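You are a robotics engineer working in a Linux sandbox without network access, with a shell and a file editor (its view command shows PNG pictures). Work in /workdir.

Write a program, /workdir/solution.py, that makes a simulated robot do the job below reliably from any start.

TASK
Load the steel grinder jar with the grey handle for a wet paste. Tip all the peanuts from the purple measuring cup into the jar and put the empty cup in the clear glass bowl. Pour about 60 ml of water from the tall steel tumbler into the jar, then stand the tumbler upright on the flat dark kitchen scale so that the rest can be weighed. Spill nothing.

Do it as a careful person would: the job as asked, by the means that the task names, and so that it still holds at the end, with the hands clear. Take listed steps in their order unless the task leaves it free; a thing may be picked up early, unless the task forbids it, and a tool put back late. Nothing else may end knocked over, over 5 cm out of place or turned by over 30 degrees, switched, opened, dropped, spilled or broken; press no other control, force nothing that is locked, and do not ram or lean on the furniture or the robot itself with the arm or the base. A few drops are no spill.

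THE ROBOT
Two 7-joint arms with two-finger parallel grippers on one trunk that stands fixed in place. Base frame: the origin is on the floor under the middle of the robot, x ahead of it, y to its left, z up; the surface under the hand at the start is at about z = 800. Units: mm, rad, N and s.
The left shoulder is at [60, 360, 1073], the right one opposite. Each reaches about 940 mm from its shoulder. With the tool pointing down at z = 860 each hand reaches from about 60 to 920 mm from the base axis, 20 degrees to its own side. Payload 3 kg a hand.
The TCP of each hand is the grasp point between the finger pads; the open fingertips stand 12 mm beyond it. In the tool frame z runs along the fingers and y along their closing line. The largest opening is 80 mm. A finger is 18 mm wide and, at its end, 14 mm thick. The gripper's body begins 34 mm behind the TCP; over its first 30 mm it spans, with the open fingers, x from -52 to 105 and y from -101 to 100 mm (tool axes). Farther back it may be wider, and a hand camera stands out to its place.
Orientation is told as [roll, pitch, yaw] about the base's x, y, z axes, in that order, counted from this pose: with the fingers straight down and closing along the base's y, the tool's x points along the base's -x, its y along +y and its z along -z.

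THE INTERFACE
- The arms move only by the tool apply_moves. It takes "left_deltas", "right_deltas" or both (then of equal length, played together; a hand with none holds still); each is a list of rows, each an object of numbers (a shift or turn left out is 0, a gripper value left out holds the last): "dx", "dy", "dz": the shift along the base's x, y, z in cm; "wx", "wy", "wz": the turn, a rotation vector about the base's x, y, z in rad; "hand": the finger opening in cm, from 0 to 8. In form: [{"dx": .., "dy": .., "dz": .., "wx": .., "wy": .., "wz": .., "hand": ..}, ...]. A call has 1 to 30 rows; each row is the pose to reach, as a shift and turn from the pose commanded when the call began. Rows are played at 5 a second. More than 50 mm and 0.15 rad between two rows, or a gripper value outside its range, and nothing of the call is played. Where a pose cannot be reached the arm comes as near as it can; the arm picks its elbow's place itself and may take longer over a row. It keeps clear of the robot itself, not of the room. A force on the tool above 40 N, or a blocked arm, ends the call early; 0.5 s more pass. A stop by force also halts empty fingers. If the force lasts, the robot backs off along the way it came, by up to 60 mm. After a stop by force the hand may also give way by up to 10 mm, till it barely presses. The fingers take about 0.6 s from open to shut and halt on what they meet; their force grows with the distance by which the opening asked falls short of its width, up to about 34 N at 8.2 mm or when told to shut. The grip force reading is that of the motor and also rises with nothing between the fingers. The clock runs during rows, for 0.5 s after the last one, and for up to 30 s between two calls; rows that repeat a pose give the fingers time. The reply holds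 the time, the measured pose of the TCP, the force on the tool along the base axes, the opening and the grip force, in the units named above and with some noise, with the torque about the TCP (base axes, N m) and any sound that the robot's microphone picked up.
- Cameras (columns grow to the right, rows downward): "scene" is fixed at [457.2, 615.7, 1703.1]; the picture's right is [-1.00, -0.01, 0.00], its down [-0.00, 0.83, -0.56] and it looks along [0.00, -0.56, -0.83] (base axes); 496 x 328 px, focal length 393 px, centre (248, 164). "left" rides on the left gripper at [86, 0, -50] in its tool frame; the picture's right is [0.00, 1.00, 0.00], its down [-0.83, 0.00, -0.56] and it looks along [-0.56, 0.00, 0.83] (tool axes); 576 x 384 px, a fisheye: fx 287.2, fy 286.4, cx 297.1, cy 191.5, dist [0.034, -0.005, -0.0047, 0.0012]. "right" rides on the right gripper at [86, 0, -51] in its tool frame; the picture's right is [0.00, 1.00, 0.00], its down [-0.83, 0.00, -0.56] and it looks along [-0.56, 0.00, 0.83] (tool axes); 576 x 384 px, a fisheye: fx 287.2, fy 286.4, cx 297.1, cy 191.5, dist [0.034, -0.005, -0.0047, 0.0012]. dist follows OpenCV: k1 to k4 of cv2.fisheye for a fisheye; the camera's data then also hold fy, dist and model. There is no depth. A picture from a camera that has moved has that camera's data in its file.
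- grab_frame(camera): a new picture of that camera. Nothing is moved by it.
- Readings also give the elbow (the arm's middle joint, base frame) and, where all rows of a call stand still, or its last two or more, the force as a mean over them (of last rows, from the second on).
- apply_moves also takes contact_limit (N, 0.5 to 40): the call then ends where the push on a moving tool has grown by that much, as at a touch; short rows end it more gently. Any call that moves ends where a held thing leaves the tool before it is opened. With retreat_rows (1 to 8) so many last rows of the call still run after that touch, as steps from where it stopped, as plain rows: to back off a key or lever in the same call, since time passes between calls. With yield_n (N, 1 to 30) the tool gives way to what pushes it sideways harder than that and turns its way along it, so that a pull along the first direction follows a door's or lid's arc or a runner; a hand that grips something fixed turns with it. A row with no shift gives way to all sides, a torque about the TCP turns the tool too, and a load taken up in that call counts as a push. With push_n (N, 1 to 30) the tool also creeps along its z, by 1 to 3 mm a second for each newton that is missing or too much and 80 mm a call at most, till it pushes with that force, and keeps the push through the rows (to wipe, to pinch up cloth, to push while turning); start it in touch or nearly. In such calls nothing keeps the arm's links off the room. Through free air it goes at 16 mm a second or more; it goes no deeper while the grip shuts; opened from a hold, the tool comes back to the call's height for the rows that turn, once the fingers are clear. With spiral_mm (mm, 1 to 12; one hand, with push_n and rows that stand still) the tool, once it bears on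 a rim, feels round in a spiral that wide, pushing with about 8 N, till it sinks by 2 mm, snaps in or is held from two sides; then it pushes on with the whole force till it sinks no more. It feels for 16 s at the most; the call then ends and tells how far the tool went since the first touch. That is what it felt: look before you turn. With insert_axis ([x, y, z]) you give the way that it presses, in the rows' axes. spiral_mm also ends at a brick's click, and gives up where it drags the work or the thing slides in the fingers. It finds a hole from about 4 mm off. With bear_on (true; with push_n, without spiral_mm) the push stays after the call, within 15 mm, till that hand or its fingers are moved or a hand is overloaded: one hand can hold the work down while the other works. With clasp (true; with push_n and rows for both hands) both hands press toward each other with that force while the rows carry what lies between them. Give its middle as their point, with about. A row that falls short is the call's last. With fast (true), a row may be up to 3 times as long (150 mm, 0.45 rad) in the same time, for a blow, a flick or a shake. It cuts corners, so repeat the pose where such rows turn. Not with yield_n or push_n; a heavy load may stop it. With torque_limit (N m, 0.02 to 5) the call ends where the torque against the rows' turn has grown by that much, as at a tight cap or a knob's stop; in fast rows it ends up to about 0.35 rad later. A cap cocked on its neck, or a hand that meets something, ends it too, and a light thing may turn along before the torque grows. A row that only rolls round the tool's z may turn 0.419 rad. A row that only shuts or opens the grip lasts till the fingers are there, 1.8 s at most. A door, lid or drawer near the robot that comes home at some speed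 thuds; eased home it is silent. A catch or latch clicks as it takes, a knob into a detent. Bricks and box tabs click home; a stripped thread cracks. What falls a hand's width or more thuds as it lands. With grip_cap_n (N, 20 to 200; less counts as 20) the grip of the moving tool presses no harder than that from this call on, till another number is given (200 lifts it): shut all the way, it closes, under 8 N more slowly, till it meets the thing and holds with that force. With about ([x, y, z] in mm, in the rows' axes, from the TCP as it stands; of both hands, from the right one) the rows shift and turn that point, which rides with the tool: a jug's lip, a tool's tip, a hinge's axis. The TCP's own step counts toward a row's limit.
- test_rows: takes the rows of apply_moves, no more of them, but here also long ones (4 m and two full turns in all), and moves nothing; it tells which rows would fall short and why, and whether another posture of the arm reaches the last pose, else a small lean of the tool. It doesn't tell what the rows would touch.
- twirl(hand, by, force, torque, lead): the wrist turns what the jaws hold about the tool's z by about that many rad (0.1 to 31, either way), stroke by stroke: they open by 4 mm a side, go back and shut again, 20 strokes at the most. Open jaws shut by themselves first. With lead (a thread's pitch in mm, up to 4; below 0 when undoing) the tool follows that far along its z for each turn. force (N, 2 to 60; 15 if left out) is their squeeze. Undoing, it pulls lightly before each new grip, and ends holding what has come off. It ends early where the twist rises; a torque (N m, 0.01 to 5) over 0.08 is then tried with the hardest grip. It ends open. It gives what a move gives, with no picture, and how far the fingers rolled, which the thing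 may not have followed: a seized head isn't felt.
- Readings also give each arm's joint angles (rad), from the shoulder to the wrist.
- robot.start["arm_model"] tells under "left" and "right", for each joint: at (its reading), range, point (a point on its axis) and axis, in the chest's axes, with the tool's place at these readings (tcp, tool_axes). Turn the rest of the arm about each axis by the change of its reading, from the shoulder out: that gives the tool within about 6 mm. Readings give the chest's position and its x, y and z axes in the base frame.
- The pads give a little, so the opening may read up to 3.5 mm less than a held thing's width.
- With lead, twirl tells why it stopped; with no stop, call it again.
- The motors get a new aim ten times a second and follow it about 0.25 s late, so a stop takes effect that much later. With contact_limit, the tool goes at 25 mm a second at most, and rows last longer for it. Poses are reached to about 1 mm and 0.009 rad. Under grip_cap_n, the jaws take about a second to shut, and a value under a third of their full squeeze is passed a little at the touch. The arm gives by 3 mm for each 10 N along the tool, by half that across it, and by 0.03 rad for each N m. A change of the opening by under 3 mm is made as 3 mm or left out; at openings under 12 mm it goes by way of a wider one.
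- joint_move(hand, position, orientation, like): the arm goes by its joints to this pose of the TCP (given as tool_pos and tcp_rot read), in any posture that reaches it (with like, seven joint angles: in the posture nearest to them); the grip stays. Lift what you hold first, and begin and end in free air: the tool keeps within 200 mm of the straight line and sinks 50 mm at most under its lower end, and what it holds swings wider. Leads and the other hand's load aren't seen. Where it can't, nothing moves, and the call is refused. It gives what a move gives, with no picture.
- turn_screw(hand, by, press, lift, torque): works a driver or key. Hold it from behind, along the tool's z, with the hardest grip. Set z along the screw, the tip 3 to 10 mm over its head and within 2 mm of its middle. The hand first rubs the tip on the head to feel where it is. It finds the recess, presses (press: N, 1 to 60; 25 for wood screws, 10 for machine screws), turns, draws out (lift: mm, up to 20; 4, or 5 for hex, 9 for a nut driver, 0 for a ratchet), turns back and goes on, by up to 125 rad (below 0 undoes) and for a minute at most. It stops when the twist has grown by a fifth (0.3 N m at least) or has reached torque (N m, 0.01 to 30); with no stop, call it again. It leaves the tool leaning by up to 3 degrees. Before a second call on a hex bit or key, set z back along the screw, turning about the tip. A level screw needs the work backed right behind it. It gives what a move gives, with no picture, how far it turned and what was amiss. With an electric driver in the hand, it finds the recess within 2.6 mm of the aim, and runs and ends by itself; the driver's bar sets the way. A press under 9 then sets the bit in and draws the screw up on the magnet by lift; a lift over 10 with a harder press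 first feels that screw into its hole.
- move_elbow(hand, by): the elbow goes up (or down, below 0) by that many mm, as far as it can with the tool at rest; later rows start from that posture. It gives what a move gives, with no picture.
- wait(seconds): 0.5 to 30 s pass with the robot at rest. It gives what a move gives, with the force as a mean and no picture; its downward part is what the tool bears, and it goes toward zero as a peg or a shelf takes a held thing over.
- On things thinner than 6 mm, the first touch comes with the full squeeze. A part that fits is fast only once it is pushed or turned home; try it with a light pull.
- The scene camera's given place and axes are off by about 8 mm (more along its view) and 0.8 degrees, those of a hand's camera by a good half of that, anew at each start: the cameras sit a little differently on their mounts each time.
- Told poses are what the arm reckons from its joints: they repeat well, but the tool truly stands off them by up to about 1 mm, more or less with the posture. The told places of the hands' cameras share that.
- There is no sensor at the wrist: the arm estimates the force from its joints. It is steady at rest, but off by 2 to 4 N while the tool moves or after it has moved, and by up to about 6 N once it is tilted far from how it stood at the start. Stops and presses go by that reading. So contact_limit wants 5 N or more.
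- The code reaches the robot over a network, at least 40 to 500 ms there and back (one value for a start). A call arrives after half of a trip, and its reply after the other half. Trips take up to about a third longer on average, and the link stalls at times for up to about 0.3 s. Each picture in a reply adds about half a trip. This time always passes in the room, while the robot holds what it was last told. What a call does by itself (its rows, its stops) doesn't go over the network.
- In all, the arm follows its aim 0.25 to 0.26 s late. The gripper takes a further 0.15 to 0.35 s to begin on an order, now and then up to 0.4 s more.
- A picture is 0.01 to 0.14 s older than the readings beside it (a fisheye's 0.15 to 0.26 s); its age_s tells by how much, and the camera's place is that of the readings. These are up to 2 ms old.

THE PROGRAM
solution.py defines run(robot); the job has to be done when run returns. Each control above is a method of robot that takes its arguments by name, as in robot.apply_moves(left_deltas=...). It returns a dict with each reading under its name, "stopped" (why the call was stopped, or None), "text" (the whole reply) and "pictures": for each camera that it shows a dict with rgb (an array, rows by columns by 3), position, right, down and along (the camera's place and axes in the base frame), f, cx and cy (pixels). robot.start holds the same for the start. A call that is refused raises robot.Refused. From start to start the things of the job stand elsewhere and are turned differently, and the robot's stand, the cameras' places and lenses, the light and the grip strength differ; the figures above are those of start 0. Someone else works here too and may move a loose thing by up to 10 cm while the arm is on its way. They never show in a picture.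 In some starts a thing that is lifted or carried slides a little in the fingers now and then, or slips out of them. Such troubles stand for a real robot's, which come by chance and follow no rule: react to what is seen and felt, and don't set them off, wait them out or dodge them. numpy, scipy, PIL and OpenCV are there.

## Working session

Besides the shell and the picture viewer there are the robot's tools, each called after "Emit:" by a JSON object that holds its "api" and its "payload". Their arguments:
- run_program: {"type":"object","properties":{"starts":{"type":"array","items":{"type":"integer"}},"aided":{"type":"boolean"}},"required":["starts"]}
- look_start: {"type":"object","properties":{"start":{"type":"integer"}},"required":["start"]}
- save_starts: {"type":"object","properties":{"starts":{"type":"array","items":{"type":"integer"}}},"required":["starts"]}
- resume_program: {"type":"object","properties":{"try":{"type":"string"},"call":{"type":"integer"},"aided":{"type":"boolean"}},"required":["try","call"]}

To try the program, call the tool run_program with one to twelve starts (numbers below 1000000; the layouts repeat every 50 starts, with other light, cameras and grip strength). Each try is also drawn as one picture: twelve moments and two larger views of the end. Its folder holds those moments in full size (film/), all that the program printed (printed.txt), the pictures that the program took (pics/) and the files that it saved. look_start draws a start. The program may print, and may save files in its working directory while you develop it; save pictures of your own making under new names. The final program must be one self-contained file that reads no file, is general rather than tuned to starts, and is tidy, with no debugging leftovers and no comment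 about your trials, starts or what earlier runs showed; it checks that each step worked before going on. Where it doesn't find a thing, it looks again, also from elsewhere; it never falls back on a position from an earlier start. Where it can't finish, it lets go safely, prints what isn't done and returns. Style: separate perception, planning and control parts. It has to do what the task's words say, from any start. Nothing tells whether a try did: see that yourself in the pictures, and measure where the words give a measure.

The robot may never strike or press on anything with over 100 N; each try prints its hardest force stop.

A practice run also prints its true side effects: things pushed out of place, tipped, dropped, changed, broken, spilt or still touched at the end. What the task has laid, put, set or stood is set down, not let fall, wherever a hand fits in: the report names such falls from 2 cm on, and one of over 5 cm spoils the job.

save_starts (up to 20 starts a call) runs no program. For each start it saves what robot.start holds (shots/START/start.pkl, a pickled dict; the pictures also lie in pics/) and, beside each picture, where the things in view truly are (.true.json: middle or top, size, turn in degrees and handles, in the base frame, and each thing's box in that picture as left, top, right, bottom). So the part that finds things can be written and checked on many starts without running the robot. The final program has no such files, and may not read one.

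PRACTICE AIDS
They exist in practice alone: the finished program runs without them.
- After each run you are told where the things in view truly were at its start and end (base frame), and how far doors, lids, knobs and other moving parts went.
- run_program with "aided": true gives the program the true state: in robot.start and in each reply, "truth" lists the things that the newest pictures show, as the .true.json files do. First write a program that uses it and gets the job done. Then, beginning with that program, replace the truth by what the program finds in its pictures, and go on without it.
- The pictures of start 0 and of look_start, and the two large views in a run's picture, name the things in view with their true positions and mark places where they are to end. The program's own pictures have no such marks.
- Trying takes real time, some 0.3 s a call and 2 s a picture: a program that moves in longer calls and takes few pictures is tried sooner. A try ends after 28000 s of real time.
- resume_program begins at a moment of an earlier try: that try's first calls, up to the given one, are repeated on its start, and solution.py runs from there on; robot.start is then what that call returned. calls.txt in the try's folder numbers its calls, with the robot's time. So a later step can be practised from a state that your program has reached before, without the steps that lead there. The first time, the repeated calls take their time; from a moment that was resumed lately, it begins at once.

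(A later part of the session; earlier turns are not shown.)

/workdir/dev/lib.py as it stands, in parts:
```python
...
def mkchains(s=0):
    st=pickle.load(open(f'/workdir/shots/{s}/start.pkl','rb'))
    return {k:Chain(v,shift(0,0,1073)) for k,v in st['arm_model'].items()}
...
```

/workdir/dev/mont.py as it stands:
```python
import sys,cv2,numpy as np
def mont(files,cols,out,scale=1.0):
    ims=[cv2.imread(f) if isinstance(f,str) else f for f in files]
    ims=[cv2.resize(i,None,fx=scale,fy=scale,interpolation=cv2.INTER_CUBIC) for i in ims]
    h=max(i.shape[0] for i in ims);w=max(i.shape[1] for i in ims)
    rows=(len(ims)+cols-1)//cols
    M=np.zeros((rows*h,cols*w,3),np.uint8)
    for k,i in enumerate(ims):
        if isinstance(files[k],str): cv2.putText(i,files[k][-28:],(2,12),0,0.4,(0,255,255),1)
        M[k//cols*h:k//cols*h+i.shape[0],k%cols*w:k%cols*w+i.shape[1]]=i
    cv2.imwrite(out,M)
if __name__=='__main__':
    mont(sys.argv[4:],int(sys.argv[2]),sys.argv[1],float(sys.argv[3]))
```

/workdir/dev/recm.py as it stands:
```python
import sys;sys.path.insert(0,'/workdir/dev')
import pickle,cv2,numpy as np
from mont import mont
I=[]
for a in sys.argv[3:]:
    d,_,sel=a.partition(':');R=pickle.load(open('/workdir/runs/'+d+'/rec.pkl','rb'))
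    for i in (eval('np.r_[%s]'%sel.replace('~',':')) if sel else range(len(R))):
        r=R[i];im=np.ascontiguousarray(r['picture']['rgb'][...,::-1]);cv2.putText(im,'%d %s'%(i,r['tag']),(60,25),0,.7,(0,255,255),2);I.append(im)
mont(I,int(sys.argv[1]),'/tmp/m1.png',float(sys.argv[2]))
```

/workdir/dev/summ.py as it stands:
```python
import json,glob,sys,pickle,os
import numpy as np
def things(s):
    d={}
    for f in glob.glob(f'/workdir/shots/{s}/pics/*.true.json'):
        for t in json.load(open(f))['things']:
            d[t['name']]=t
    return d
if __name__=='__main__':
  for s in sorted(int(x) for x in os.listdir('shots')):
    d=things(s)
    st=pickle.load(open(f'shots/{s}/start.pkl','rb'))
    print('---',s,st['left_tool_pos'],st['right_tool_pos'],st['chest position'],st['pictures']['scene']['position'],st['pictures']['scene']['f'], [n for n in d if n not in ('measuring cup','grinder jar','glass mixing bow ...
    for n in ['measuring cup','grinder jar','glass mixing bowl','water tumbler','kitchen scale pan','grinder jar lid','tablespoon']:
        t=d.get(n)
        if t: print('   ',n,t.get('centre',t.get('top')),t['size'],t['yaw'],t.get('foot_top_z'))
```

Emit:
{"api": "run_program", "payload": {"starts": [51,2,53,56,8,11,12,13,15,68], "aided": true}}

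```text
start 51: the program ran to its end; ended at 451 s after 169 calls; force stops 0; side effects: none; picture: runs/022_start51/film.png
truly, at the start (base frame, mm): measuring cup middle [384.0, 9.0, 817.0], turned -100.0 degrees; grinder jar middle [716.0, 128.0, 856.0], turned -48.0 degrees; glass mixing bowl middle [378.0, -222.0, 844.0], turned 4.0 degrees; water tumbler middle [545.0, 99.0, 848.0], turned 101.0 degrees; kitchen scale pan top [428.0, 350.0, 818.0], turned -90.0 degrees; lid latch middle [667.0, 182.0, 904.0], slid to 0.0 (shut 0.0, open 9.0)
truly, at the end (base frame, mm): measuring cup middle [390.0, -214.0, 824.0], turned 57.0 degrees; grinder jar middle [716.0, 128.0, 856.0], turned -48.0 degrees; glass mixing bowl middle [378.0, -222.0, 844.0], turned 4.0 degrees; water tumbler middle [430.0, 349.0, 866.0], turned 134.0 degrees; kitchen scale pan top [428.0, 350.0, 818.0], turned -90.0 degrees
truly, parts that move: lid latch slides from 0 (shut) to 9 (open) mm: 0 at the start, 0 to 0 on the way, 0 at the end; jar spindle turns from 0 (shut) to 360 (open) degrees: -0 at the start, -0 to -0 on the way, -0 at the end; pulse button slides from 0 (shut) to 4 (open) mm: -0 at the start, -0 to -0 on the way, -0 at the end; kitchen scale tare button slides from 0 (shut) to 2 (open) mm: -0 at the start, -0 to -0 on the way, -0 at the end; drive coupler turns from 0 (shut) to 360 (open) degrees: -0 at the start, -0 to -0 on the way, -0 at the end; speed dial turns from 0 (shut) to 135 (open) degrees: 0 at the start, 0 to 0 on the way, 0 at the end
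Trying anew: the left arm was stopped.
The cup has slipped out of the fingers.
Trying anew: there are still peanuts in the cup.
Trying anew: there are still peanuts in the cup.
Poured 59 ml of water.
The job is done.

start 2: the program ran to its end; ended at 406 s after 154 calls; force stops 0; side effects: none; picture: runs/022_start2/film.png
truly, at the start (base frame, mm): measuring cup middle [453.0, -201.0, 817.0], turned -1.0 degrees; grinder jar middle [701.0, 63.0, 856.0], turned -138.0 degrees; glass mixing bowl middle [341.0, -430.0, 844.0], turned 87.0 degrees; water tumbler middle [293.0, 85.0, 848.0], turned -82.0 degrees; kitchen scale pan top [428.0, 250.0, 818.0], turned -90.0 degrees; lid latch middle [755.0, 112.0, 904.0], slid to 0.0 (shut 0.0, open 9.0); kitchen scale middle [410.0, 250.0, 809.0], turned -90.0 degrees; grinder jar lid middle [645.0, 285.0, 823.0], turned -90.0 degrees
truly, at the end (base frame, mm): measuring cup middle [357.0, -435.0, 825.0], turned 15.0 degrees; grinder jar middle [701.0, 63.0, 856.0], turned -138.0 degrees; glass mixing bowl middle [341.0, -430.0, 844.0], turned 87.0 degrees; water tumbler middle [424.0, 249.0, 866.0], turned -66.0 degrees; kitchen scale pan top [428.0, 250.0, 818.0], turned -90.0 degrees
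truly, parts that move: lid latch slides from 0 (shut) to 9 (open) mm: 0 at the start, 0 to 0 on the way, 0 at the end; jar spindle turns from 0 (shut) to 360 (open) degrees: -0 at the start, -0.1 to -0 on the way, -0.1 at the end; kitchen scale tare button slides from 0 (shut) to 2 (open) mm: -0 at the start, -0 to -0 on the way, -0 at the end; pulse button slides from 0 (shut) to 4 (open) mm: -0 at the start, -0 to -0 on the way, -0 at the end; speed dial turns from 0 (shut) to 135 (open) degrees: 0 at the start, 0 to 0 on the way, 0 at the end
Poured 57 ml of water.
The job is done.

start 53: the program ran to its end; ended at 411 s after 176 calls; force stops 0; side effects: none; picture: runs/022_start53/film.png
truly, at the start (base frame, mm): measuring cup middle [576.0, -60.0, 817.0], turned -21.0 degrees; grinder jar middle [789.0, 153.0, 856.0], turned -143.0 degrees; glass mixing bowl middle [430.0, -423.0, 844.0], turned 57.0 degrees; water tumbler middle [427.0, 92.0, 848.0], turned -24.0 degrees; kitchen scale pan top [478.0, 300.0, 818.0], turned -90.0 degrees; tablespoon middle [721.0, -195.0, 809.0], turned -101.0 degrees; coconut slice middle [729.0, -139.0, 811.0], turned -102.0 degrees; coconut slice middle [724.0, -128.0, 806.0], turned -101.0 degrees; coconut slice middle [740.0, -139.0, 808.0], turned -101.0 degrees; kitchen scale tare button middle [374.0, 245.0, 819.0], slid to -0.0 (shut 0.0, open 2.0); kitchen scale middle [460.0, 300.0, 809.0], turned -90.0 degrees
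truly, at the end (base frame, mm): measuring cup middle [443.0, -428.0, 823.0], turned -40.0 degrees; grinder jar middle [789.0, 153.0, 856.0], turned -143.0 degrees; glass mixing bowl middle [430.0, -423.0, 844.0], turned 57.0 degrees; water tumbler middle [480.0, 299.0, 866.0], turned 50.0 degrees
truly, parts that move: kitchen scale tare button slides from 0 (shut) to 2 (open) mm: -0 at the start, -0 to -0 on the way, -0 at the end; jar spindle turns from 0 (shut) to 360 (open) degrees: -0 at the start, -0 to -0 on the way, 0 at the end; lid latch slides from 0 (shut) to 9 (open) mm: 0 at the start, 0 to 0 on the way, 0 at the end; pulse button slides from 0 (shut) to 4 (open) mm: -0 at the start, -0 to -0 on the way, -0 at the end; speed dial turns from 0 (shut) to 135 (open) degrees: 0 at the start, 0 to 0 on the way, 0 at the end
Poured 57 ml of water.
The job is done.

start 56: the program ran to its end; ended at 325 s after 151 calls; force stops 0; side effects: none; picture: runs/022_start56/film.png
truly, at the start (base frame, mm): measuring cup middle [367.0, -79.0, 817.0], turned 110.0 degrees; grinder jar middle [781.0, 13.0, 856.0], turned -24.0 degrees; glass mixing bowl middle [425.0, -305.0, 844.0], turned -151.0 degrees; water tumbler middle [597.0, 43.0, 848.0], turned 111.0 degrees; kitchen scale pan top [478.0, 300.0, 818.0], turned -90.0 degrees; tablespoon middle [721.0, -195.0, 809.0], turned -101.0 degrees; kitchen scale middle [460.0, 300.0, 809.0], turned -90.0 degrees; lid latch middle [715.0, 44.0, 904.0], slid to 0.0 (shut 0.0, open 9.0); coconut slice middle [729.0, -139.0, 811.0], turned -102.0 degrees; kitchen scale tare button middle [374.0, 245.0, 819.0], slid to -0.0 (shut 0.0, open 2.0); coconut slice middle [724.0, -128.0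, 806.0], turned -101.0 degrees; coconut slice middle [740.0, -139.0, 808.0], turned -101.0 degrees
truly, at the end (base frame, mm): measuring cup middle [353.0, -89.0, 817.0], turned 135.0 degrees; grinder jar middle [781.0, 13.0, 856.0], turned -24.0 degrees; glass mixing bowl middle [425.0, -305.0, 844.0], turned -151.0 degrees; water tumbler middle [597.0, 43.0, 848.0], turned 111.0 degrees; kitchen scale pan top [478.0, 300.0, 818.0], turned -90.0 degrees
truly, parts that move: lid latch slides from 0 (shut) to 9 (open) mm: 0 at the start, 0 to 0 on the way, 0 at the end; kitchen scale tare button slides from 0 (shut) to 2 (open) mm: -0 at the start, -0 to -0 on the way, -0 at the end; jar spindle turns from 0 (shut) to 360 (open) degrees: -0 at the start, -0 to -0 on the way, -0 at the end; pulse button slides from 0 (shut) to 4 (open) mm: -0 at the start, -0 to -0 on the way, -0 at the end; speed dial turns from 0 (shut) to 135 (open) degrees: 0 at the start, 0 to 0 on the way, 0 at the end; drive coupler turns from 0 (shut) to 360 (open) degrees: -0 at the start, -0 to -0 on the way, -0 at the end
ght arm fell short of its aim.
Trying anew: the right arm fell short of its aim.
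Trying anew: the right arm fell short of its aim.
Trying anew: the right arm fell short of its aim.
Trying anew: the right arm fell short of its aim.
Trying anew: the right arm fell short of its aim.
Trying anew: the right arm fell short of its aim.
Trying anew: the right arm fell short of its aim.
Trying anew: the right arm fell short of its aim.
Trying anew: the right arm fell short of its aim.
Trying anew: the right arm fell short of its aim.
Trying anew: the right arm fell short of its aim.
Trying anew: the right arm fell short of its aim.
Trying anew: the right arm fell short of its aim.
Trying anew: the right arm fell short of its aim.
Trying anew: the right arm fell short of its aim.
Trying anew: the right arm fell short of its aim.
Trying anew: the right arm fell short of its aim.
Trying anew: the right arm fell short of its aim.
Trying anew: the right arm fell short of its aim.
Trying anew: the right arm fell short of its aim.
Trying anew: the right arm fell short of its aim.
Trying anew: the right arm fell short of its aim.
Trying anew: the right arm fell short of its aim.
Trying anew: the right arm fell short of its aim.
Trying anew: the right arm fell short of its aim.
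Trying anew: the right arm fell short of its aim.
Trying anew: the right arm fell short of its aim.
Trying anew: the right arm fell short of its aim.
Trying anew: the right arm fell short of its aim.
Trying anew: the right arm fell short of its aim.
Trying anew: the right arm fell short of its aim.
Trying anew: the right arm fell short of its aim.
Trying anew: the right arm fell short of its aim.
Trying anew: the right arm fell short of its aim.
Trying anew: the right arm fell short of its aim.
Trying anew: the right arm fell short of its aim.
Trying anew: the right arm fell short of its aim.
Trying anew: the right arm fell short of its aim.
Trying anew: the right arm fell short of its aim.
Trying anew: the right arm fell short of its aim.
Trying anew: the right arm fell short of its aim.
Trying anew: the right arm fell short of its aim.
Trying anew: the right arm fell short of its aim.
Trying anew: the right arm fell short of its aim.
Trying anew: the right arm fell short of its aim.
Trying anew: the right arm fell short of its aim.
Stopping: too many setbacks.
Not done: tipping the peanuts into the jar; putting the cup in the bowl; pouring the water into the jar; standing the tumbler on the scale.

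start 8: the program ran to its end; ended at 479 s after 171 calls; force stops 0; side effects: none; picture: runs/022_start8/film.png
truly, at the start (base frame, mm): measuring cup middle [457.0, -187.0, 817.0], turned 45.0 degrees; grinder jar middle [703.0, 32.0, 856.0], turned 102.0 degrees; glass mixing bowl middle [418.0, -422.0, 844.0], turned 148.0 degrees; water tumbler middle [464.0, -34.0, 848.0], turned -69.0 degrees; kitchen scale pan top [478.0, 250.0, 818.0], turned -90.0 degrees; lid latch middle [718.0, -40.0, 904.0], slid to 0.0 (shut 0.0, open 9.0); kitchen scale middle [460.0, 250.0, 809.0], turned -90.0 degrees; tablespoon middle [721.0, -245.0, 809.0], turned -101.0 degrees; kitchen scale tare button middle [374.0, 195.0, 819.0], slid to -0.0 (shut 0.0, open 2.0); coconut slice middle [729.0, -189.0, 811.0], turned -102.0 degrees; grinder jar lid middle [695.0, 285.0, 823.0], turned -90.0 degrees; coconut slice middle [740.0, -190.0, 808.0], turned -101.0 degrees; jar spindle middle [698.0, 54.0, 831.0], turned to -0.0 degrees (shut 0.0, open 360.0); coconut slice middle [724.0, -178.0, 806.0], turned -101.0 degrees
truly, at the end (base frame, mm): measuring cup middle [434.0, -421.0, 825.0], turned -23.0 degrees; grinder jar middle [703.0, 32.0, 856.0], turned 102.0 degrees; glass mixing bowl middle [418.0, -422.0, 844.0], turned 148.0 degrees; water tumbler middle [469.0, 247.0, 866.0], turned -68.0 degrees; kitchen scale pan top [478.0, 250.0, 818.0], turned -90.0 degrees
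truly, parts that move: lid latch slides from 0 (shut) to 9 (open) mm: 0 at the start, 0 to 0 on the way, 0 at the end; kitchen scale tare button slides from 0 (shut) to 2 (open) mm: -0 at the start, -0 to -0 on the way, -0 at the end; jar spindle turns from 0 (shut) to 360 (open) degrees: -0 at the start, -0 to -0 on the way, -0 at the end; pulse button slides from 0 (shut) to 4 (open) mm: -0 at the start, -0 to -0 on the way, -0 at the end; speed dial turns from 0 (shut) to 135 (open) degrees: 0 at the start, 0 to 0 on the way, 0 at the end; drive coupler turns from 0 (shut) to 360 (open) degrees: -0 at the start, -0 to -0 on the way, -0 at the end
Trying anew: there are still peanuts in the cup.
Trying anew: there are still peanuts in the cup.
Trying anew: there are still peanuts in the cup.
Poured 57 ml of water.
The job is done.

start 11: the program ran to its end; ended at 481 s after 196 calls; force stops 0; side effects: none; picture: runs/022_start11/film.png
truly, at the start (base frame, mm): measuring cup middle [410.0, -85.0, 817.0], turned -32.0 degrees; grinder jar middle [761.0, -58.0, 856.0], turned 93.0 degrees; glass mixing bowl middle [354.0, -434.0, 844.0], turned -101.0 degrees; water tumbler middle [638.0, 173.0, 848.0], turned -128.0 degrees; kitchen scale pan top [378.0, 300.0, 818.0], turned -90.0 degrees; lid latch middle [765.0, -131.0, 904.0], slid to 0.0 (shut 0.0, open 9.0); tablespoon middle [621.0, -195.0, 809.0], turned -101.0 degrees; coconut slice middle [629.0, -139.0, 811.0], turned -102.0 degrees; coconut slice middle [640.0, -139.0, 808.0], turned -101.0 degrees; coconut slice middle [624.0, -128.0, 806.0], turned -101.0 degrees; dough ball middle [555.0, -460.0, 816.0]; dough ball middle [614.0, -501.0, 817.0]; small steel plate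 middle [575.0, -500.0, 809.0], turned -90.0 degrees
truly, at the end (base frame, mm): measuring cup middle [372.0, -437.0, 825.0], turned 23.0 degrees; grinder jar middle [761.0, -58.0, 856.0], turned 93.0 degrees; glass mixing bowl middle [354.0, -434.0, 844.0], turned -101.0 degrees; water tumbler middle [368.0, 302.0, 866.0], turned -83.0 degrees; kitchen scale pan top [378.0, 300.0, 818.0], turned -90.0 degrees
truly, parts that move: lid latch slides from 0 (shut) to 9 (open) mm: 0 at the start, 0 to 0 on the way, 0 at the end; jar spindle turns from 0 (shut) to 360 (open) degrees: -0 at the start, -0 to -0 on the way, -0 at the end; pulse button slides from 0 (shut) to 4 (open) mm: -0 at the start, -0 to -0 on the way, -0 at the end; drive coupler turns from 0 (shut) to 360 (open) degrees: -0 at the start, -0 to -0 on the way, -0 at the end; speed dial turns from 0 (shut) to 135 (open) degrees: 0 at the start, 0 to 0 on the way, 0 at the end; kitchen scale tare button slides from 0 (shut) to 2 (open) mm: -0 at the start, -0 to -0 on the way, -0 at the end
Poured 60 ml of water.
The job is done.

start 12: the program ran to its end; ended at 253 s after 88 calls; force stops 0; side effects: none; picture: runs/022_start12/film.png
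truly, at the start (base frame, mm): measuring cup middle [627.0, -83.0, 817.0], turned 73.0 degrees; grinder jar middle [820.0, 155.0, 856.0], turned 15.0 degrees; glass mixing bowl middle [491.0, -401.0, 844.0], turned 95.0 degrees; water tumbler middle [525.0, 56.0, 848.0], turned 119.0 degrees; kitchen scale pan top [528.0, 300.0, 818.0], turned -90.0 degrees; lid latch middle [749.0, 136.0, 904.0], slid to 0.0 (shut 0.0, open 9.0); kitchen scale tare button middle [424.0, 245.0, 819.0], slid to -0.0 (shut 0.0, open 2.0); kitchen scale middle [510.0, 300.0, 809.0], turned -90.0 degrees
truly, at the end (base frame, mm): measuring cup middle [582.0, -102.0, 817.0], turned 158.0 degrees; grinder jar middle [820.0, 155.0, 856.0], turned 15.0 degrees; glass mixing bowl middle [491.0, -401.0, 844.0], turned 95.0 degrees; water tumbler middle [525.0, 56.0, 848.0], turned 119.0 degrees; kitchen scale pan top [528.0, 300.0, 818.0], turned -90.0 degrees
truly, parts that move: lid latch slides from 0 (shut) to 9 (open) mm: 0 at the start, 0 to 0 on the way, 0 at the end; kitchen scale tare button slides from 0 (shut) to 2 (open) mm: -0 at the start, -0 to -0 on the way, -0 at the end; pulse button slides from 0 (shut) to 4 (open) mm: -0 at the start, -0 to -0 on the way, -0 at the end; jar spindle turns from 0 (shut) to 360 (open) degrees: -0 at the start, -0 to -0 on the way, -0 at the end; speed dial turns from 0 (shut) to 135 (open) degrees: 0 at the start, 0 to 0 on the way, 0 at the end; drive coupler turns from 0 (shut) to 360 (open) degrees: -0 at the start, -0 to -0 on the way, -0 at the end
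Stopping: found no place to stand the cup.
Not done: putting the cup in the bowl; pouring the water into the jar; standing the tumbler on the scale.

start 13: the program ran to its end; ended at 368 s after 140 calls; force stops 0; side effects: none; picture: runs/022_start13/film.png
truly, at the start (base frame, mm): measuring cup middle [492.0, -90.0, 817.0], turned -96.0 degrees; grinder jar middle [698.0, 102.0, 856.0], turned -96.0 degrees; glass mixing bowl middle [320.0, -170.0, 844.0], turned -84.0 degrees; water tumbler middle [390.0, 79.0, 848.0], turned -165.0 degrees; kitchen scale pan top [378.0, 300.0, 818.0], turned -90.0 degrees; lid latch middle [706.0, 174.0, 904.0], slid to 0.0 (shut 0.0, open 9.0); drive coupler middle [840.0, 470.0, 954.0], turned to -0.0 degrees (shut 0.0, open 360.0); pulse button middle [740.0, 431.0, 874.0], slid to -0.0 (shut 0.0, open 4.0)
truly, at the end (base frame, mm): measuring cup middle [302.0, -168.0, 825.0], turned -151.0 degrees; grinder jar middle [698.0, 102.0, 856.0], turned -96.0 degrees; glass mixing bowl middle [320.0, -170.0, 844.0], turned -84.0 degrees; water tumbler middle [379.0, 296.0, 866.0], turned -150.0 degrees; kitchen scale pan top [378.0, 300.0, 818.0], turned -90.0 degrees
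truly, parts that move: lid latch slides from 0 (shut) to 9 (open) mm: 0 at the start, 0 to 0 on the way, 0 at the end; drive coupler turns from 0 (shut) to 360 (open) degrees: -0 at the start, -0 to -0 on the way, -0 at the end; pulse button slides from 0 (shut) to 4 (open) mm: -0 at the start, -0 to -0 on the way, -0 at the end; jar spindle turns from 0 (shut) to 360 (open) degrees: -0 at the start, -0 to -0 on the way, -0 at the end; speed dial turns from 0 (shut) to 135 (open) degrees: 0 at the start, 0 to 0 on the way, 0 at the end; kitchen scale tare button slides from 0 (shut) to 2 (open) mm: -0 at the start, -0 to -0 on the way, -0 at the end
Trying anew: there are still peanuts in the cup.
Poured 59 ml of water.
The job is done.

start 15: the program ran to its end; ended at 371 s after 153 calls; force stops 0; side effects: none; picture: runs/022_start15/film.png
truly, at the start (base frame, mm): measuring cup middle [418.0, -28.0, 817.0], turned -174.0 degrees; grinder jar middle [708.0, 110.0, 856.0], turned -40.0 degrees; glass mixing bowl middle [383.0, -494.0, 844.0], turned 8.0 degrees; water tumbler middle [661.0, -47.0, 848.0], turned 2.0 degrees; kitchen scale pan top [428.0, 300.0, 818.0], turned -90.0 degrees; tablespoon middle [671.0, -195.0, 809.0], turned -101.0 degrees; lid latch middle [653.0, 157.0, 904.0], slid to 0.0 (shut 0.0, open 9.0); coconut slice middle [679.0, -139.0, 811.0], turned -102.0 degrees; coconut slice middle [674.0, -128.0, 806.0], turned -101.0 degrees; coconut slice middle [690.0, -140.0, 808.0], turned -101.0 degrees; dough ball middle [605.0, -460.0, 816.0]
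truly, at the end (base frame, mm): measuring cup middle [392.0, -506.0, 824.0], turned -26.0 degrees; grinder jar middle [708.0, 110.0, 856.0], turned -40.0 degrees; glass mixing bowl middle [383.0, -494.0, 844.0], turned 8.0 degrees; water tumbler middle [429.0, 298.0, 866.0], turned 76.0 degrees; kitchen scale pan top [428.0, 300.0, 818.0], turned -90.0 degrees
truly, parts that move: lid latch slides from 0 (shut) to 9 (open) mm: 0 at the start, 0 to 0 on the way, 0 at the end; jar spindle turns from 0 (shut) to 360 (open) degrees: -0 at the start, -0 to -0 on the way, -0 at the end; kitchen scale tare button slides from 0 (shut) to 2 (open) mm: -0 at the start, -0 to -0 on the way, -0 at the end; pulse button slides from 0 (shut) to 4 (open) mm: -0 at the start, -0 to -0 on the way, -0 at the end; speed dial turns from 0 (shut) to 135 (open) degrees: 0 at the start, 0 to 0 on the way, 0 at the end
Poured 59 ml of water.
The job is done.

start 68: the program ran to its end; ended at 330 s after 140 calls; force stops 0; side effects: none; picture: runs/022_start68/film.png
truly, at the start (base frame, mm): measuring cup middle [465.0, -22.0, 817.0], turned -55.0 degrees; grinder jar middle [735.0, 134.0, 856.0], turned 6.0 degrees; glass mixing bowl middle [352.0, -335.0, 844.0], turned -91.0 degrees; water tumbler middle [599.0, -17.0, 848.0], turned -86.0 degrees; kitchen scale pan top [428.0, 300.0, 818.0], turned -90.0 degrees; lid latch middle [663.0, 127.0, 904.0], slid to 0.0 (shut 0.0, open 9.0); grinder jar lid middle [645.0, 335.0, 823.0], turned -90.0 degrees; pulse button middle [790.0, 431.0, 874.0], slid to -0.0 (shut 0.0, open 4.0); steel bowl middle [615.0, 500.0, 828.0], turned -90.0 degrees; speed dial middle [785.0, 485.0, 868.0], turned to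 0.0 degrees (shut 0.0, open 135.0); kitchen scale middle [410.0, 300.0, 809.0], turned -90.0 degrees; tablespoon middle [671.0, -195.0, 809.0], turned -101.0 degrees; drive coupler middle [890.0, 470.0, 954.0], turned to -0.0 degrees (shut 0.0, open 360.0); coconut slice middle [679.0, -139.0, 811.0], turned -102.0 degrees; coconut slice middle [690.0, -139.0, 808.0], turned -101.0 degrees; coconut slice middle [674.0, -128.0, 806.0], turned -101.0 degrees
truly, at the end (base frame, mm): measuring cup middle [347.0, -321.0, 823.0], turned 134.0 degrees; grinder jar middle [735.0, 134.0, 856.0], turned 7.0 degrees; glass mixing bowl middle [352.0, -335.0, 844.0], turned -91.0 degrees; water tumbler middle [429.0, 298.0, 866.0], turned -41.0 degrees; kitchen scale pan top [428.0, 300.0, 818.0], turned -90.0 degrees
truly, parts that move: lid latch slides from 0 (shut) to 9 (open) mm: 0 at the start, 0 to 0 on the way, 0 at the end; pulse button slides from 0 (shut) to 4 (open) mm: -0 at the start, -0 to -0 on the way, -0 at the end; speed dial turns from 0 (shut) to 135 (open) degrees: 0 at the start, 0 to 0 on the way, 0 at the end; drive coupler turns from 0 (shut) to 360 (open) degrees: -0 at the start, -0 to -0 on the way, -0 at the end; jar spindle turns from 0 (shut) to 360 (open) degrees: -0 at the start, -0 to -0 on the way, -0 at the end; kitchen scale tare button slides from 0 (shut) to 2 (open) mm: -0 at the start, -0 to -0 on the way, -0 at the end
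Trying anew: there are still peanuts in the cup.
Poured 56 ml of water.
The job is done.
```

```bash
cd /workdir/dev && python3 sp.py 022
```

```text
022_start11 [' 240. 0. -100. 4.29', '300. -20. 0. 0.'] ['153.49', '93.44'] [(1, 653, 171), (2, 746, 9), (1, 641, 60)]
022_start12 ['105. 20. 100. 16.07'] [] [(0, 1068, 407), (2, 536, -61), (0, 806, -50)]
022_start13 ['120. -20. 100. 10.', '120. -20. 100. 6.79', '60. 0. 0. 0.71'] ['157.38', '98.44'] [(0, 708, 33), (1, 721, 168), (1, 755, 157)]
022_start15 ['105. 0. 100. 4.29', '60. 0. 0. 0.'] ['156.39', '97.66'] [(2, 349, -19), (0, 962, 414), (1, 665, 42)]
022_start2 [' 255. 0. -100. 0.', '60. 0. 0. 0.71'] ['156.71', '100.03'] [(0, 595, 96), (1, 595, 97), (1, 275, 69)]
022_start51 ['240. -20. 0. 0.', '240. 0. 0. 16.07', '240. 0. 0. 16.07', '60. 0. 0. 0.'] ['156.25', '97.49'] [(0, 529, 73), (0, 551, 121), (1, 728, 209)]
022_start53 ['105. 0. 100. 10.', '255. 0. 0. 0.'] ['159.66', '102.56'] [(1, 494, -58), (0, 869, 102), (1, 751, 161)]
022_start56 [' 270. -20. -100. 15.71'] [] [(1, 839, -10), (2, 355, -46), (1, 873, -47)]
022_start68 ['120. 20. 100. 10.36', '105. 20. 100. 13.21', '75. 0. 0. 0.'] ['157.58', '101.17'] [(0, 618, -32), (0, 940, -4), (2, 608, -27)]
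022_start8 [' 180. -20. -100. 28.93', ' 180. -20. -100. 28.93', ' 180. -20. -100. 28.93', ' 180. -20. -100. 28.93', '60. 0. 0. 0.'] ['157.87', '100.99'] [(0, 541, 130), (1, 541, 132), (2, 623, -159)]
```

View /tmp/m1.png

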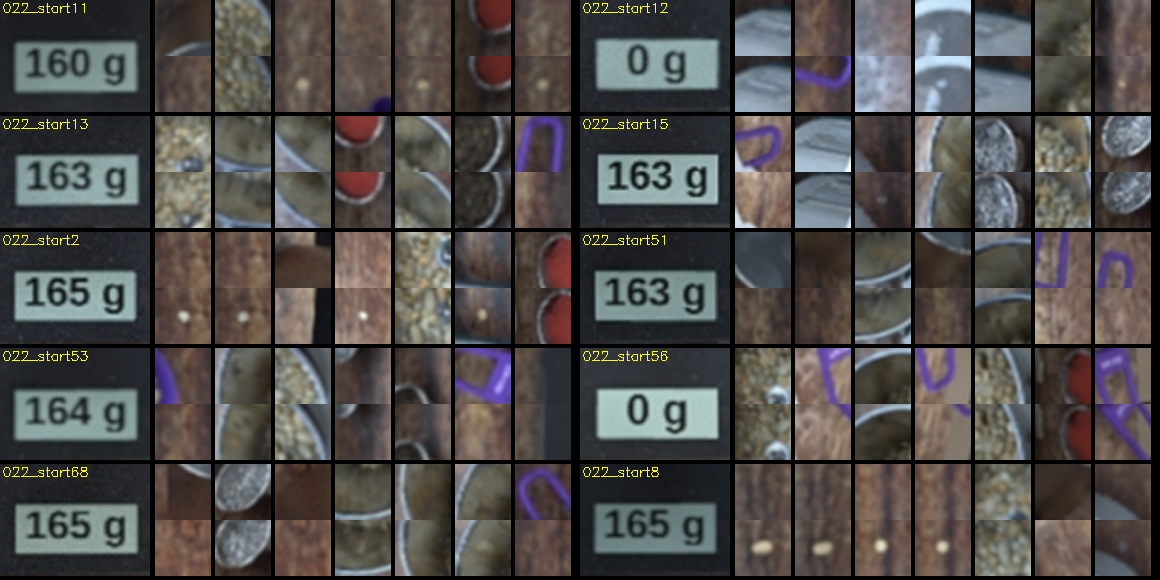

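```bash
cd /workdir && grep -v -E "confirm|survey|locate|PIC" runs/022_start56/log.txt | sed -n 3,26p | cut -c1-420; echo; grep -E "best_pick|route" runs/022_start12/log.txt runs/022_start8/log.txt runs/022_start51/log.txt | cut -c10-220; grep -B1 -m1 " route" runs/022_start8/log.txt | cut -c1-200
```

```text
 111.3 best_pick ['cup'] (Pick right 6.8 <380.1 -111.6 800.0 yaw -69.2 tilt 0.0> Grip L-0 lean36 [ 0.89 -0.1  -0.01  2.46 -0.58  1.19 -0.72], False) () 
 143.8   take_posture<change_to<pick_up l [646.3, -166.2, 1109.8] w 80.2 F [-3.6, -0.1, -1.2] q [0.46 0.59 0.26 1.29 0.4  0.94 2.04] 
 147.3   take_posture<change_to<pick_up l [269.6, 670.1, 1220.0] w 80.2 F [-0.2, 1.1, 1.4] q [-0.94 -0.58 -0.03  2.25 -0.01  1.47 -0.02] 
 151.0   take_posture<pick_up r [379.7, -111.4, 1109.5] w 80.2 F [1.9, -1.6, -3.8] q [ 0.86 -0.28  0.05  2.29 -0.52  1.5  -0.89] 
 152.8   take_posture<pick_up r [380.6, -112.2, 973.4] w 80.2 F [1.0, -0.2, -3.1] q [ 0.83 -0.1   0.05  2.47 -0.58  1.19 -0.72] 
 156.2   pick_up r [377.0, -112.2, 891.8] w 80.2 F [2.1, 0.0, -2.9] q [ 0.81  0.08  0.05  2.49 -0.65  1.02 -0.59] 
 159.0   pick_up r [378.3, -112.2, 875.2] w 80.2 F [2.7, -1.5, -3.5] q [ 0.81  0.12  0.04  2.49 -0.67  0.98 -0.56] 
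 161.8   feel<pick_up r [378.4, -112.1, 833.3] w 80.2 F [1.8, -0.3, -2.5] q [ 0.8   0.23  0.04  2.48 -0.73  0.91 -0.49] 
 163.8   set_opening<pick_up r [378.4, -112.1, 833.4] w 56.6 F [1.7, -0.4, -2.6] q [ 0.8   0.23  0.04  2.48 -0.73  0.91 -0.49] 
 166.8   pick_up r [378.1, -112.4, 974.0] w 56.6 F [2.5, -1.0, -3.8] q [ 0.8  -0.1   0.08  2.47 -0.57  1.19 -0.72] 
 166.8 route ['right'] Route 5.0 [ 270.    -20.   -100.     15.71] [ 0.09  0.72  0.43  1.57 -0.56  0.31 -2.85] () 
 183.0    r [775.0, -1.0, 973.2] w 56.6 F [-1.4, 1.7, -1.6] q [ 0.09  0.72  0.43  1.57 -0.55  0.3  -2.87] 
 184.2 held_pose ['cup'] <774.6 -3.0 939.1 yaw 30.2 tilt -3.1> ((0.52, 0.87)) rel <-1.3 -1.9 -1.3 yaw 0.2 tilt -3.4>
 190.6   tilt<pour_peanuts r [803.7, 16.3, 923.0] w 56.6 F [-0.3, 1.5, -1.8] q [ 0.31  0.97  0.23  1.06 -0.03  0.82 -1.4 ] 
 191.9 held_pose ['cup'] <807.2 48.3 901.2 yaw -87.5 tilt 56.0> ((0.54, 0.70)) rel <-2.4 4.7 -5.5 yaw -6.0 tilt 9.5>
 194.5   recover r [803.6, 21.3, 968.7] w 56.6 F [1.0, -1.0, -1.5] q [ 0.45  1.21  0.12  0.44 -0.15  1.32 -1.34]  right hand out of reach, approached as far as the arm can: row 8 (row 8: the arm is stretched; short by 2.0 mm and 0.07 rad)
 195.5   recover r [801.5, 21.4, 967.8] w 56.6 F [0.0, 0.4, -2.2] q [ 0.46  1.19  0.08  0.48 -0.14  1.32 -1.34]  right hand out of reach, approached as far as the arm can: row 2 (row 2: the arm is stretched; short by 3.0 mm and 0.052 rad)
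 196.4   recover r [799.9, 20.0, 968.1] w 56.6 F [0.3, -0.4, -2.2] q [ 0.47  1.18  0.08  0.49 -0.15  1.32 -1.34]  right hand out of reach, approached as far as the arm can: row 2 (row 2: the arm is stretched; short by 3.0 mm and 0.052 rad)
 197.6   recover r [797.9, 19.3, 967.9] w 56.6 F [0.3, -0.1, -1.6] q [ 0.5   1.17 -0.02  0.52 -0.07  1.32 -1.35]  right hand out of reach, approached as far as the arm can: row 2 (row 2: the arm is stretched; short by 3.0 mm and 0.052 rad)
 198.7   recover r [796.0, 18.2, 967.7] w 56.6 F [1.1, -0.3, -1.9] q [ 0.51  1.15 -0.02  0.55 -0.08  1.32 -1.35]  right hand out of reach, approached as far as the arm can: row 2 (row 2: the arm is stretched; short by 3.0 mm and 0.052 rad)
 199.7   recover r [794.6, 18.2, 967.2] w 56.6 F [0.1, -0.3, -3.0] q [ 0.51  1.2  -0.03  0.45 -0.09  1.37 -1.35]  right hand out of reach, approached as far as the arm can: row 2 (row 2: the arm is stretched; short by 3.0 mm and 0.052 rad)
 200.7   recover r [792.1, 16.9, 968.0] w 56.6 F [1.4, -0.1, -2.6] q [ 0.52  1.23 -0.04  0.4  -0.09  1.41 -1.35]  right hand out of reach, approached as far as the arm can: row 2 (row 2: the arm is stretched; short by 3.0 mm and 0.052 rad)
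 201.7   recover r [790.9, 17.0, 967.6] w 56.6 F [0.9, -0.1, -2.1] q [ 0.52  1.22 -0.05  0.41 -0.1   1.41 -1.34]  right hand out of reach, approached as far as the arm can: row 2 (row 2: the arm is stretched; short by 3.0 mm and 0.052 rad)
 202.6   recover r [788.6, 15.8, 967.4] w 56.6 F [0.4, -0.4, -2.4] q [ 0.53  1.23 -0.06  0.4  -0.1   1.43 -1.34]  right hand out of reach, approached as far as the arm can: row 2 (row 2: the arm is stretched; short by 3.0 mm and 0.052 rad)

start12/log.txt:  73.1 best_pick ['cup'] (Pick left 10.5 <615.7 -115.6 800.0 yaw -107.9 tilt 0.0> Grip L-0 lean36 [ 0.81  0.62 -0.28  1.54  0.93  1.04  1.34], False) () 
start12/log.txt: 124.7 route ['left'] Route 5.0 [105.    20.   100.    16.07] [ 0.05  0.63  0.22  1.67 -0.36  0.23 -2.89] () 
start12/log.txt: 190.5 route ['left'] None () 
start12/log.txt: 190.5 route ['left'] None () 
start12/log.txt: 197.2 route ['left'] None () 
start8/log.txt:  78.8 best_pick ['cup'] (Pick right 8.0 <430.9 -211.4 800.0 yaw -134.1 tilt 0.0> Grip L-0 lean36 [ 0.6   0.   -0.06  2.32 -0.35  1.37 -0.44], False) () 
start8/log.txt: 138.8 route ['right'] Route 6.0 [ 180.    -20.   -100.     28.93] [ 0.67  0.79  0.1   1.21 -0.77  1.17 -1.38] () 
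start8/log.txt: 190.4 route ['right'] Route 5.9 [ 180.    -20.   -100.     28.93] [ 0.67  0.78  0.09  1.23 -0.76  1.16 -1.38] () 
start8/log.txt: 239.1 route ['right'] Route 5.9 [ 180.    -20.   -100.     28.93] [ 0.67  0.78  0.09  1.23 -0.76  1.16 -1.38] () 
start8/log.txt: 287.3 route ['right'] Route 5.8 [ 180.    -20.   -100.     28.93] [ 0.68  0.78  0.08  1.23 -0.76  1.16 -1.38] () 
start8/log.txt: 334.9 route ['right'] Route 1.1 <411.4 -390.9 820.3 yaw 175.9 tilt 25.9> [ 0.32 -0.07 -0.32  2.39 -0.18  1.43 -0.19] () 
start8/log.txt: 358.6 best_pick ['tumbler'] (Pick left 0.5 <463.8 -33.5 800.0 yaw 105.0 tilt 0.0> Grip L-0 lean34 [ 0.88  0.43 -0.02  1.57 -0.24  1.68 -0.41], False) () 
start8/log.txt: 393.5 route ['left'] Route 0.3 [60.  0.  0.  0.] [ 0.65  0.59 -0.01  1.4  -0.61  1.29 -1.24] () 
start8/log.txt: 425.1 route ['left'] Route 0.2 <473.0 249.0 818.0 yaw 105.0 tilt 0.0> [ 0.57 -0.07 -0.12  2.28 -0.45  1.38 -0.67] () 
start51/log.txt:  73.1 best_pick ['cup'] (Pick left 6.4 <390.4 42.5 800.0 yaw 80.5 tilt 0.0> Grip L-0 lean28 [ 0.96  0.05 -0.06  2.25 -0.38  1.2  -0.64], False) () 
start51/log.txt: 137.6 best_pick ['cup'] (Pick left 6.8 <403.7 39.0 800.0 yaw 136.9 tilt 0.0> Grip L-0 lean36 [ 0.84  0.25 -0.02  1.97 -0.16  1.53 -0.22], False) () 
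start51/log.txt: 188.3 route ['left'] Route 3.5 [240. -20.   0.   0.] [ 0.32  0.82 -0.26  1.14  0.76  1.52  1.  ] () 
start51/log.txt: 234.2 route ['left'] Route 4.7 [240.     0.     0.    16.07] [ 0.35  0.82 -0.25  1.12  0.62  1.5   0.77] () 
start51/log.txt: 276.6 route ['left'] Route 4.6 [240.     0.     0.    16.07] [ 0.34  0.81 -0.24  1.13  0.62  1.5   0.77] () 
start51/log.txt: 317.4 route ['left'] Route 0.8 <403.0 -243.3 816.5 yaw -148.2 tilt 28.6> [ 0.94  0.6  -0.    1.47  0.53  1.22  0.96] () 
start51/log.txt: 339.5 best_pick ['tumbler'] (Pick left 0.5 <546.0 98.7 800.0 yaw 90.0 tilt 0.0> Grip L-0 lean34 [ 0.71  0.27 -0.06  1.85 -0.45  1.43 -0.77], False) () 
start51/log.txt: 368.5 route ['left'] Route 0.3 [60.  0.  0.  0.] [ 0.58  0.57 -0.05  1.45 -0.61  1.21 -1.31] () 
start51/log.txt: 398.0 route ['left'] Route 0.2 <422.0 348.0 818.0 yaw 120.0 tilt 0.0> [ 0.47 -0.25 -0.22  2.47 -0.46  1.4  -0.57] () 
 138.8   pick_up r [431.1, -212.4, 973.3] w 55.5 F [-0.8, -1.4, -0.4] q [ 0.57  0.01 -0.04  2.31 -0.34  1.38 -0.42] 
 138.8 route ['right'] Route 6.0 [ 180.    -20.   -100.     28.93] [ 0.67  0.79  0.1   1.21 -0.77  1.17 -1.38] () 
```

```bash
cd /workdir && grep -h -E "PIC.*(pour_peanuts|take_stock'\])|peanuts_show" runs/022_start{8,51,13,68}/log.txt | cut -c1-110 | grep -v take_stock | paste - - - | sed -E "s/\['check_before_flow', 'pour_peanuts'\]|\['pour_peanuts'\]|peanuts_show \[\]//g"; grep PIC runs/022_start56/log.txt | sed -n 7,11p; cd dev; python3 recm.py 3 0.67 022_start8:10,13,16 022_start51:13,16 022_start13:10 022_start68:10 022_start56:8,9
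```

```text
 162.6 PIC 9  ([744.0, 63.0, 943.0], 31.0, 50)	 188.2 PIC 10  ([675.0, 109.0, 935.0], 121.0, 0)	 188.2  True (392) 
 211.1 PIC 12  ([743.0, 64.0, 943.0], 31.0, 50)	 236.8 PIC 13  ([675.0, 109.0, 934.0], 121.0, 0)	 236.8  True (180) 
 259.3 PIC 15  ([744.0, 64.0, 943.0], 31.0, 50)	 285.1 PIC 16  ([675.0, 110.0, 935.0], 121.0, 0)	 285.1  True (170) 
 307.4 PIC 18  ([743.0, 64.0, 943.0], 32.0, 50)	 332.9 PIC 19  ([675.0, 109.0, 934.0], 121.0, 1)	 332.9  False (0) 
 210.4 PIC 12  ([745.0, 155.0, 938.0], 84.0, 47)	 231.8 PIC 13  ([752.0, 167.0, 931.0], 76.0, 10)	 231.8  True (556) 
 253.3 PIC 15  ([754.0, 152.0, 939.0], 59.0, 47)	 274.7 PIC 16  ([762.0, 166.0, 933.0], 59.0, 5)	 274.7  True (168) 
 294.3 PIC 18  ([755.0, 151.0, 937.0], 58.0, 45)	 315.7 PIC 19  ([762.0, 164.0, 932.0], 59.0, 7)	 315.7  False (0) 
 142.2 PIC 9  ([729.0, 46.0, 939.0], -32.0, 50)	 169.1 PIC 10  ([643.0, 46.0, 935.0], -138.0, 4)	 169.1  True (76) 
 192.8 PIC 12  ([728.0, 44.0, 936.0], -33.0, 46)	 219.3 PIC 13  ([644.0, 46.0, 935.0], -137.0, 6)	 219.3  False (0) 
 138.2 PIC 9  ([770.0, 90.0, 938.0], -88.0, 48)	 161.9 PIC 10  ([697.0, 128.0, 934.0], -178.0, 5)	 161.9  True (202) 
 183.8 PIC 12  ([758.0, 88.0, 936.0], -100.0, 45)	 207.5 PIC 13  ([697.0, 143.0, 933.0], 168.0, 6)	 207.5  False (0) 
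  60.8 PIC 6 ['survey', 'survey'] ([367.0, -79.0, 817.0], 110.0, 0)
  65.1 PIC 7 ['survey', 'survey'] ([367.0, -79.0, 817.0], 110.0, 0)
  69.9 PIC 8 ['survey', 'survey'] ([367.0, -79.0, 817.0], 110.0, 0)
  79.0 PIC 9 ['survey', 'survey'] ([367.0, -79.0, 817.0], 110.0, 0)
  83.3 PIC 10 ['survey', 'survey'] ([367.0, -79.0, 817.0], 110.0, 0)
```

View /tmp/m1.png

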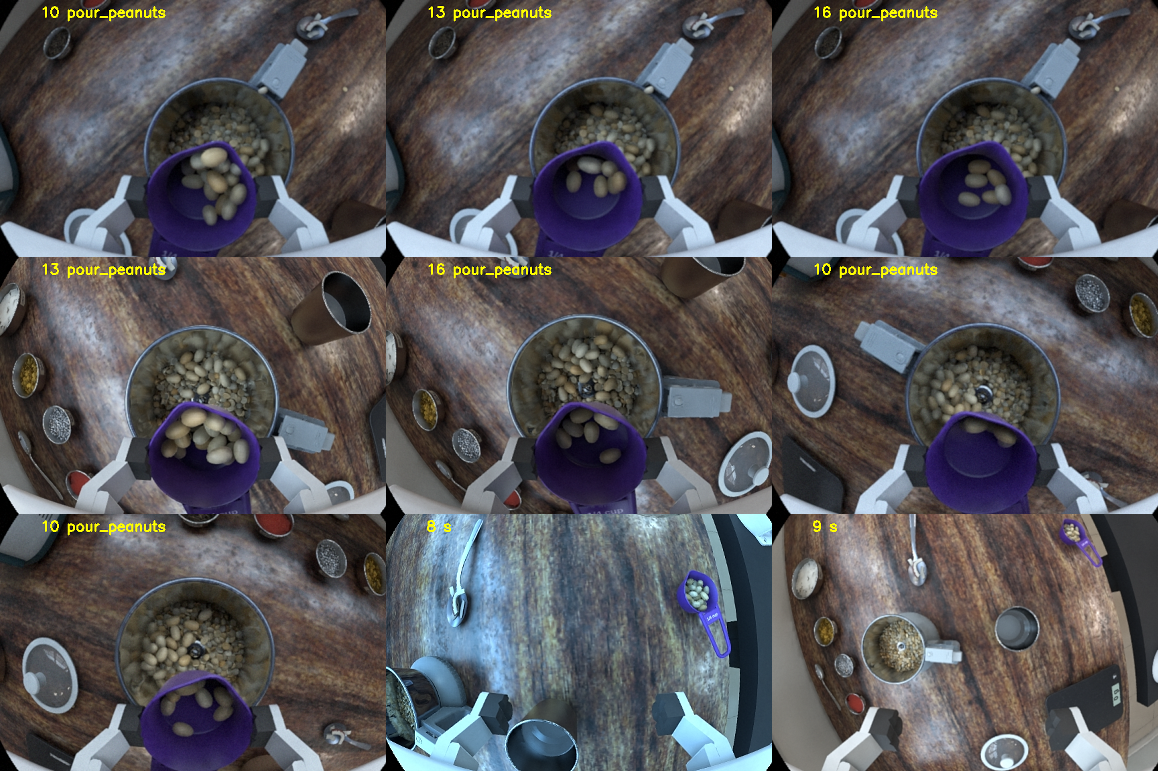

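```bash
cd /workdir && grep -v -E "confirm|survey|locate" runs/022_start12/log.txt | sed -n '/124.7 route/,/197.2 route/p' | cut -c1-200; grep -E "calibrate|locate" runs/022_start56/log.txt | cut -c1-120; cd dev; python3 -c "
from lib import *
C=mkchains();print(C['left'].low,C['left'].high)"
```

```text
 124.7 route ['left'] Route 5.0 [105.    20.   100.    16.07] [ 0.05  0.63  0.22  1.67 -0.36  0.23 -2.89] () 
 141.3    l [539.9, 112.4, 972.6] w 56.6 F [0.8, -2.4, 0.0] q [ 0.66  0.47 -0.3   1.66  0.28  1.66  0.19] 
 146.8    l [539.6, 112.2, 972.5] w 56.4 F [0.0, 0.4, -0.7] q [ 0.79  0.13 -0.16  2.22 -0.78  0.94 -1.06] 
 152.4    l [817.2, 159.3, 972.9] w 56.4 F [-1.2, 0.4, -1.9] q [ 0.    0.64  0.27  1.67 -0.43  0.24 -2.85] 
 153.8 PIC 8 ['take_stock'] ([782.0, 168.0, 958.0], 165.0, 0)
 153.8 held_pose ['cup'] <816.0 156.9 939.2 yaw -18.8 tilt 0.8> ((0.50, 0.91)) rel <-0.6 -2.4 -0.6 yaw -3.9 tilt 1.0>
 160.6   tilt<pour_peanuts l [842.9, 149.1, 922.3] w 56.4 F [-0.3, 0.5, -0.6] q [ 0.23  0.87  0.02  1.22  0.17  0.77 -1.37] 
 162.0 PIC 9 ['check_before_flow', 'pour_peanuts'] ([842.0, 113.0, 938.0], -99.0, 50)
 162.0 held_pose ['cup'] <851.0 124.2 899.8 yaw 96.4 tilt 47.3> ((0.50, 0.83)) rel <1.2 2.0 -0.9 yaw 9.0 tilt -3.1>
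 167.3   tilt<pour_peanuts l [841.8, 155.0, 924.8] w 56.4 F [-1.9, -1.5, 0.1] q [-0.07  0.82  0.39  1.48  0.44  0.37 -1.79] 
 172.2   tilt<pour_peanuts l [839.8, 164.7, 931.4] w 56.4 F [-1.0, -0.2, 1.2] q [-0.51  1.06  0.96  1.54  0.73  0.26 -2.31] 
 177.0   tilt<pour_peanuts l [837.3, 175.3, 937.1] w 56.4 F [-2.9, -0.9, 2.1] q [-0.74  1.44  1.29  1.52  0.89  0.38 -2.69] 
 178.9   pour_peanuts l [836.6, 175.1, 937.5] w 56.4 F [1.1, -1.0, -0.5] q [-0.74  1.45  1.3   1.53  0.88  0.38 -2.69] 
 183.2   tilt<pour_peanuts l [840.8, 146.0, 936.9] w 56.4 F [-1.3, -0.8, -0.5] q [ 0.17  0.83  0.12  1.26  0.05  0.74 -1.76] 
 187.5   tilt<pour_peanuts l [815.9, 158.7, 952.4] w 56.4 F [-3.2, -0.3, -0.7] q [-0.09  0.69  0.39  1.66 -0.31  0.26 -3.06] 
 188.9 PIC 10 ['pour_peanuts'] ([781.0, 170.0, 938.0], 160.0, 4)
 188.9 held_pose ['cup'] <813.2 155.2 918.5 yaw -16.1 tilt 2.7> ((0.50, 0.85)) rel <-1.1 -1.7 0.7 yaw -1.1 tilt 2.6>
 188.9 peanuts_show [] False (0) 
 190.5    l [815.8, 158.5, 974.0] w 56.4 F [-2.0, 0.6, 0.3] q [-0.11  0.66  0.41  1.66 -0.3   0.29 -3.06] 
 190.5 route ['left'] None () 
 190.5 route ['left'] None () 
 197.2   finish<finish l [815.9, 158.5, 973.8] w 56.4 F [-2.1, 0.6, 0.3] q [-0.11  0.66  0.41  1.66 -0.3   0.29 -3.06] 
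 197.2 route ['left'] None () 
  15.2 calibrate [] [ 2.7   4.25  0.92  0.   -0.    0.01] () 
  34.7 calibrate [] [-1.13 -2.29  5.64  0.   -0.   -0.01] () 
  34.7 locate ['jar'] <803.0 4.5 800.0 yaw 156.0 tilt 0.0> ((jar, locate, 0.83)) 
  34.7 locate ['tumbler'] <597.0 43.8 800.0 yaw 0.0 tilt 0.0> ((tumbler, locate, 0.70)) 
  34.7 locate ['bowl'] <423.3 -302.0 800.0 yaw -0.0 tilt 0.0> ((bowl, locate, 0.84)) 
  34.7 locate ['cup'] None ((cup, locate, 0.50)) 
  34.7 locate ['scale'] <452.0 297.0 800.0 yaw -0.0 tilt 0.0> ((scale, locate, 0.84)) 
  88.1 locate ['cup'] <380.1 -111.6 800.0 yaw -69.2 tilt 0.0> ((cup, locate, 0.54)) 
[-2.86 -1.73 -2.86  0.1  -2.86 -0.58 -3.65] [2.86 1.73 2.86 3.04 2.86 3.12 2.08]
```

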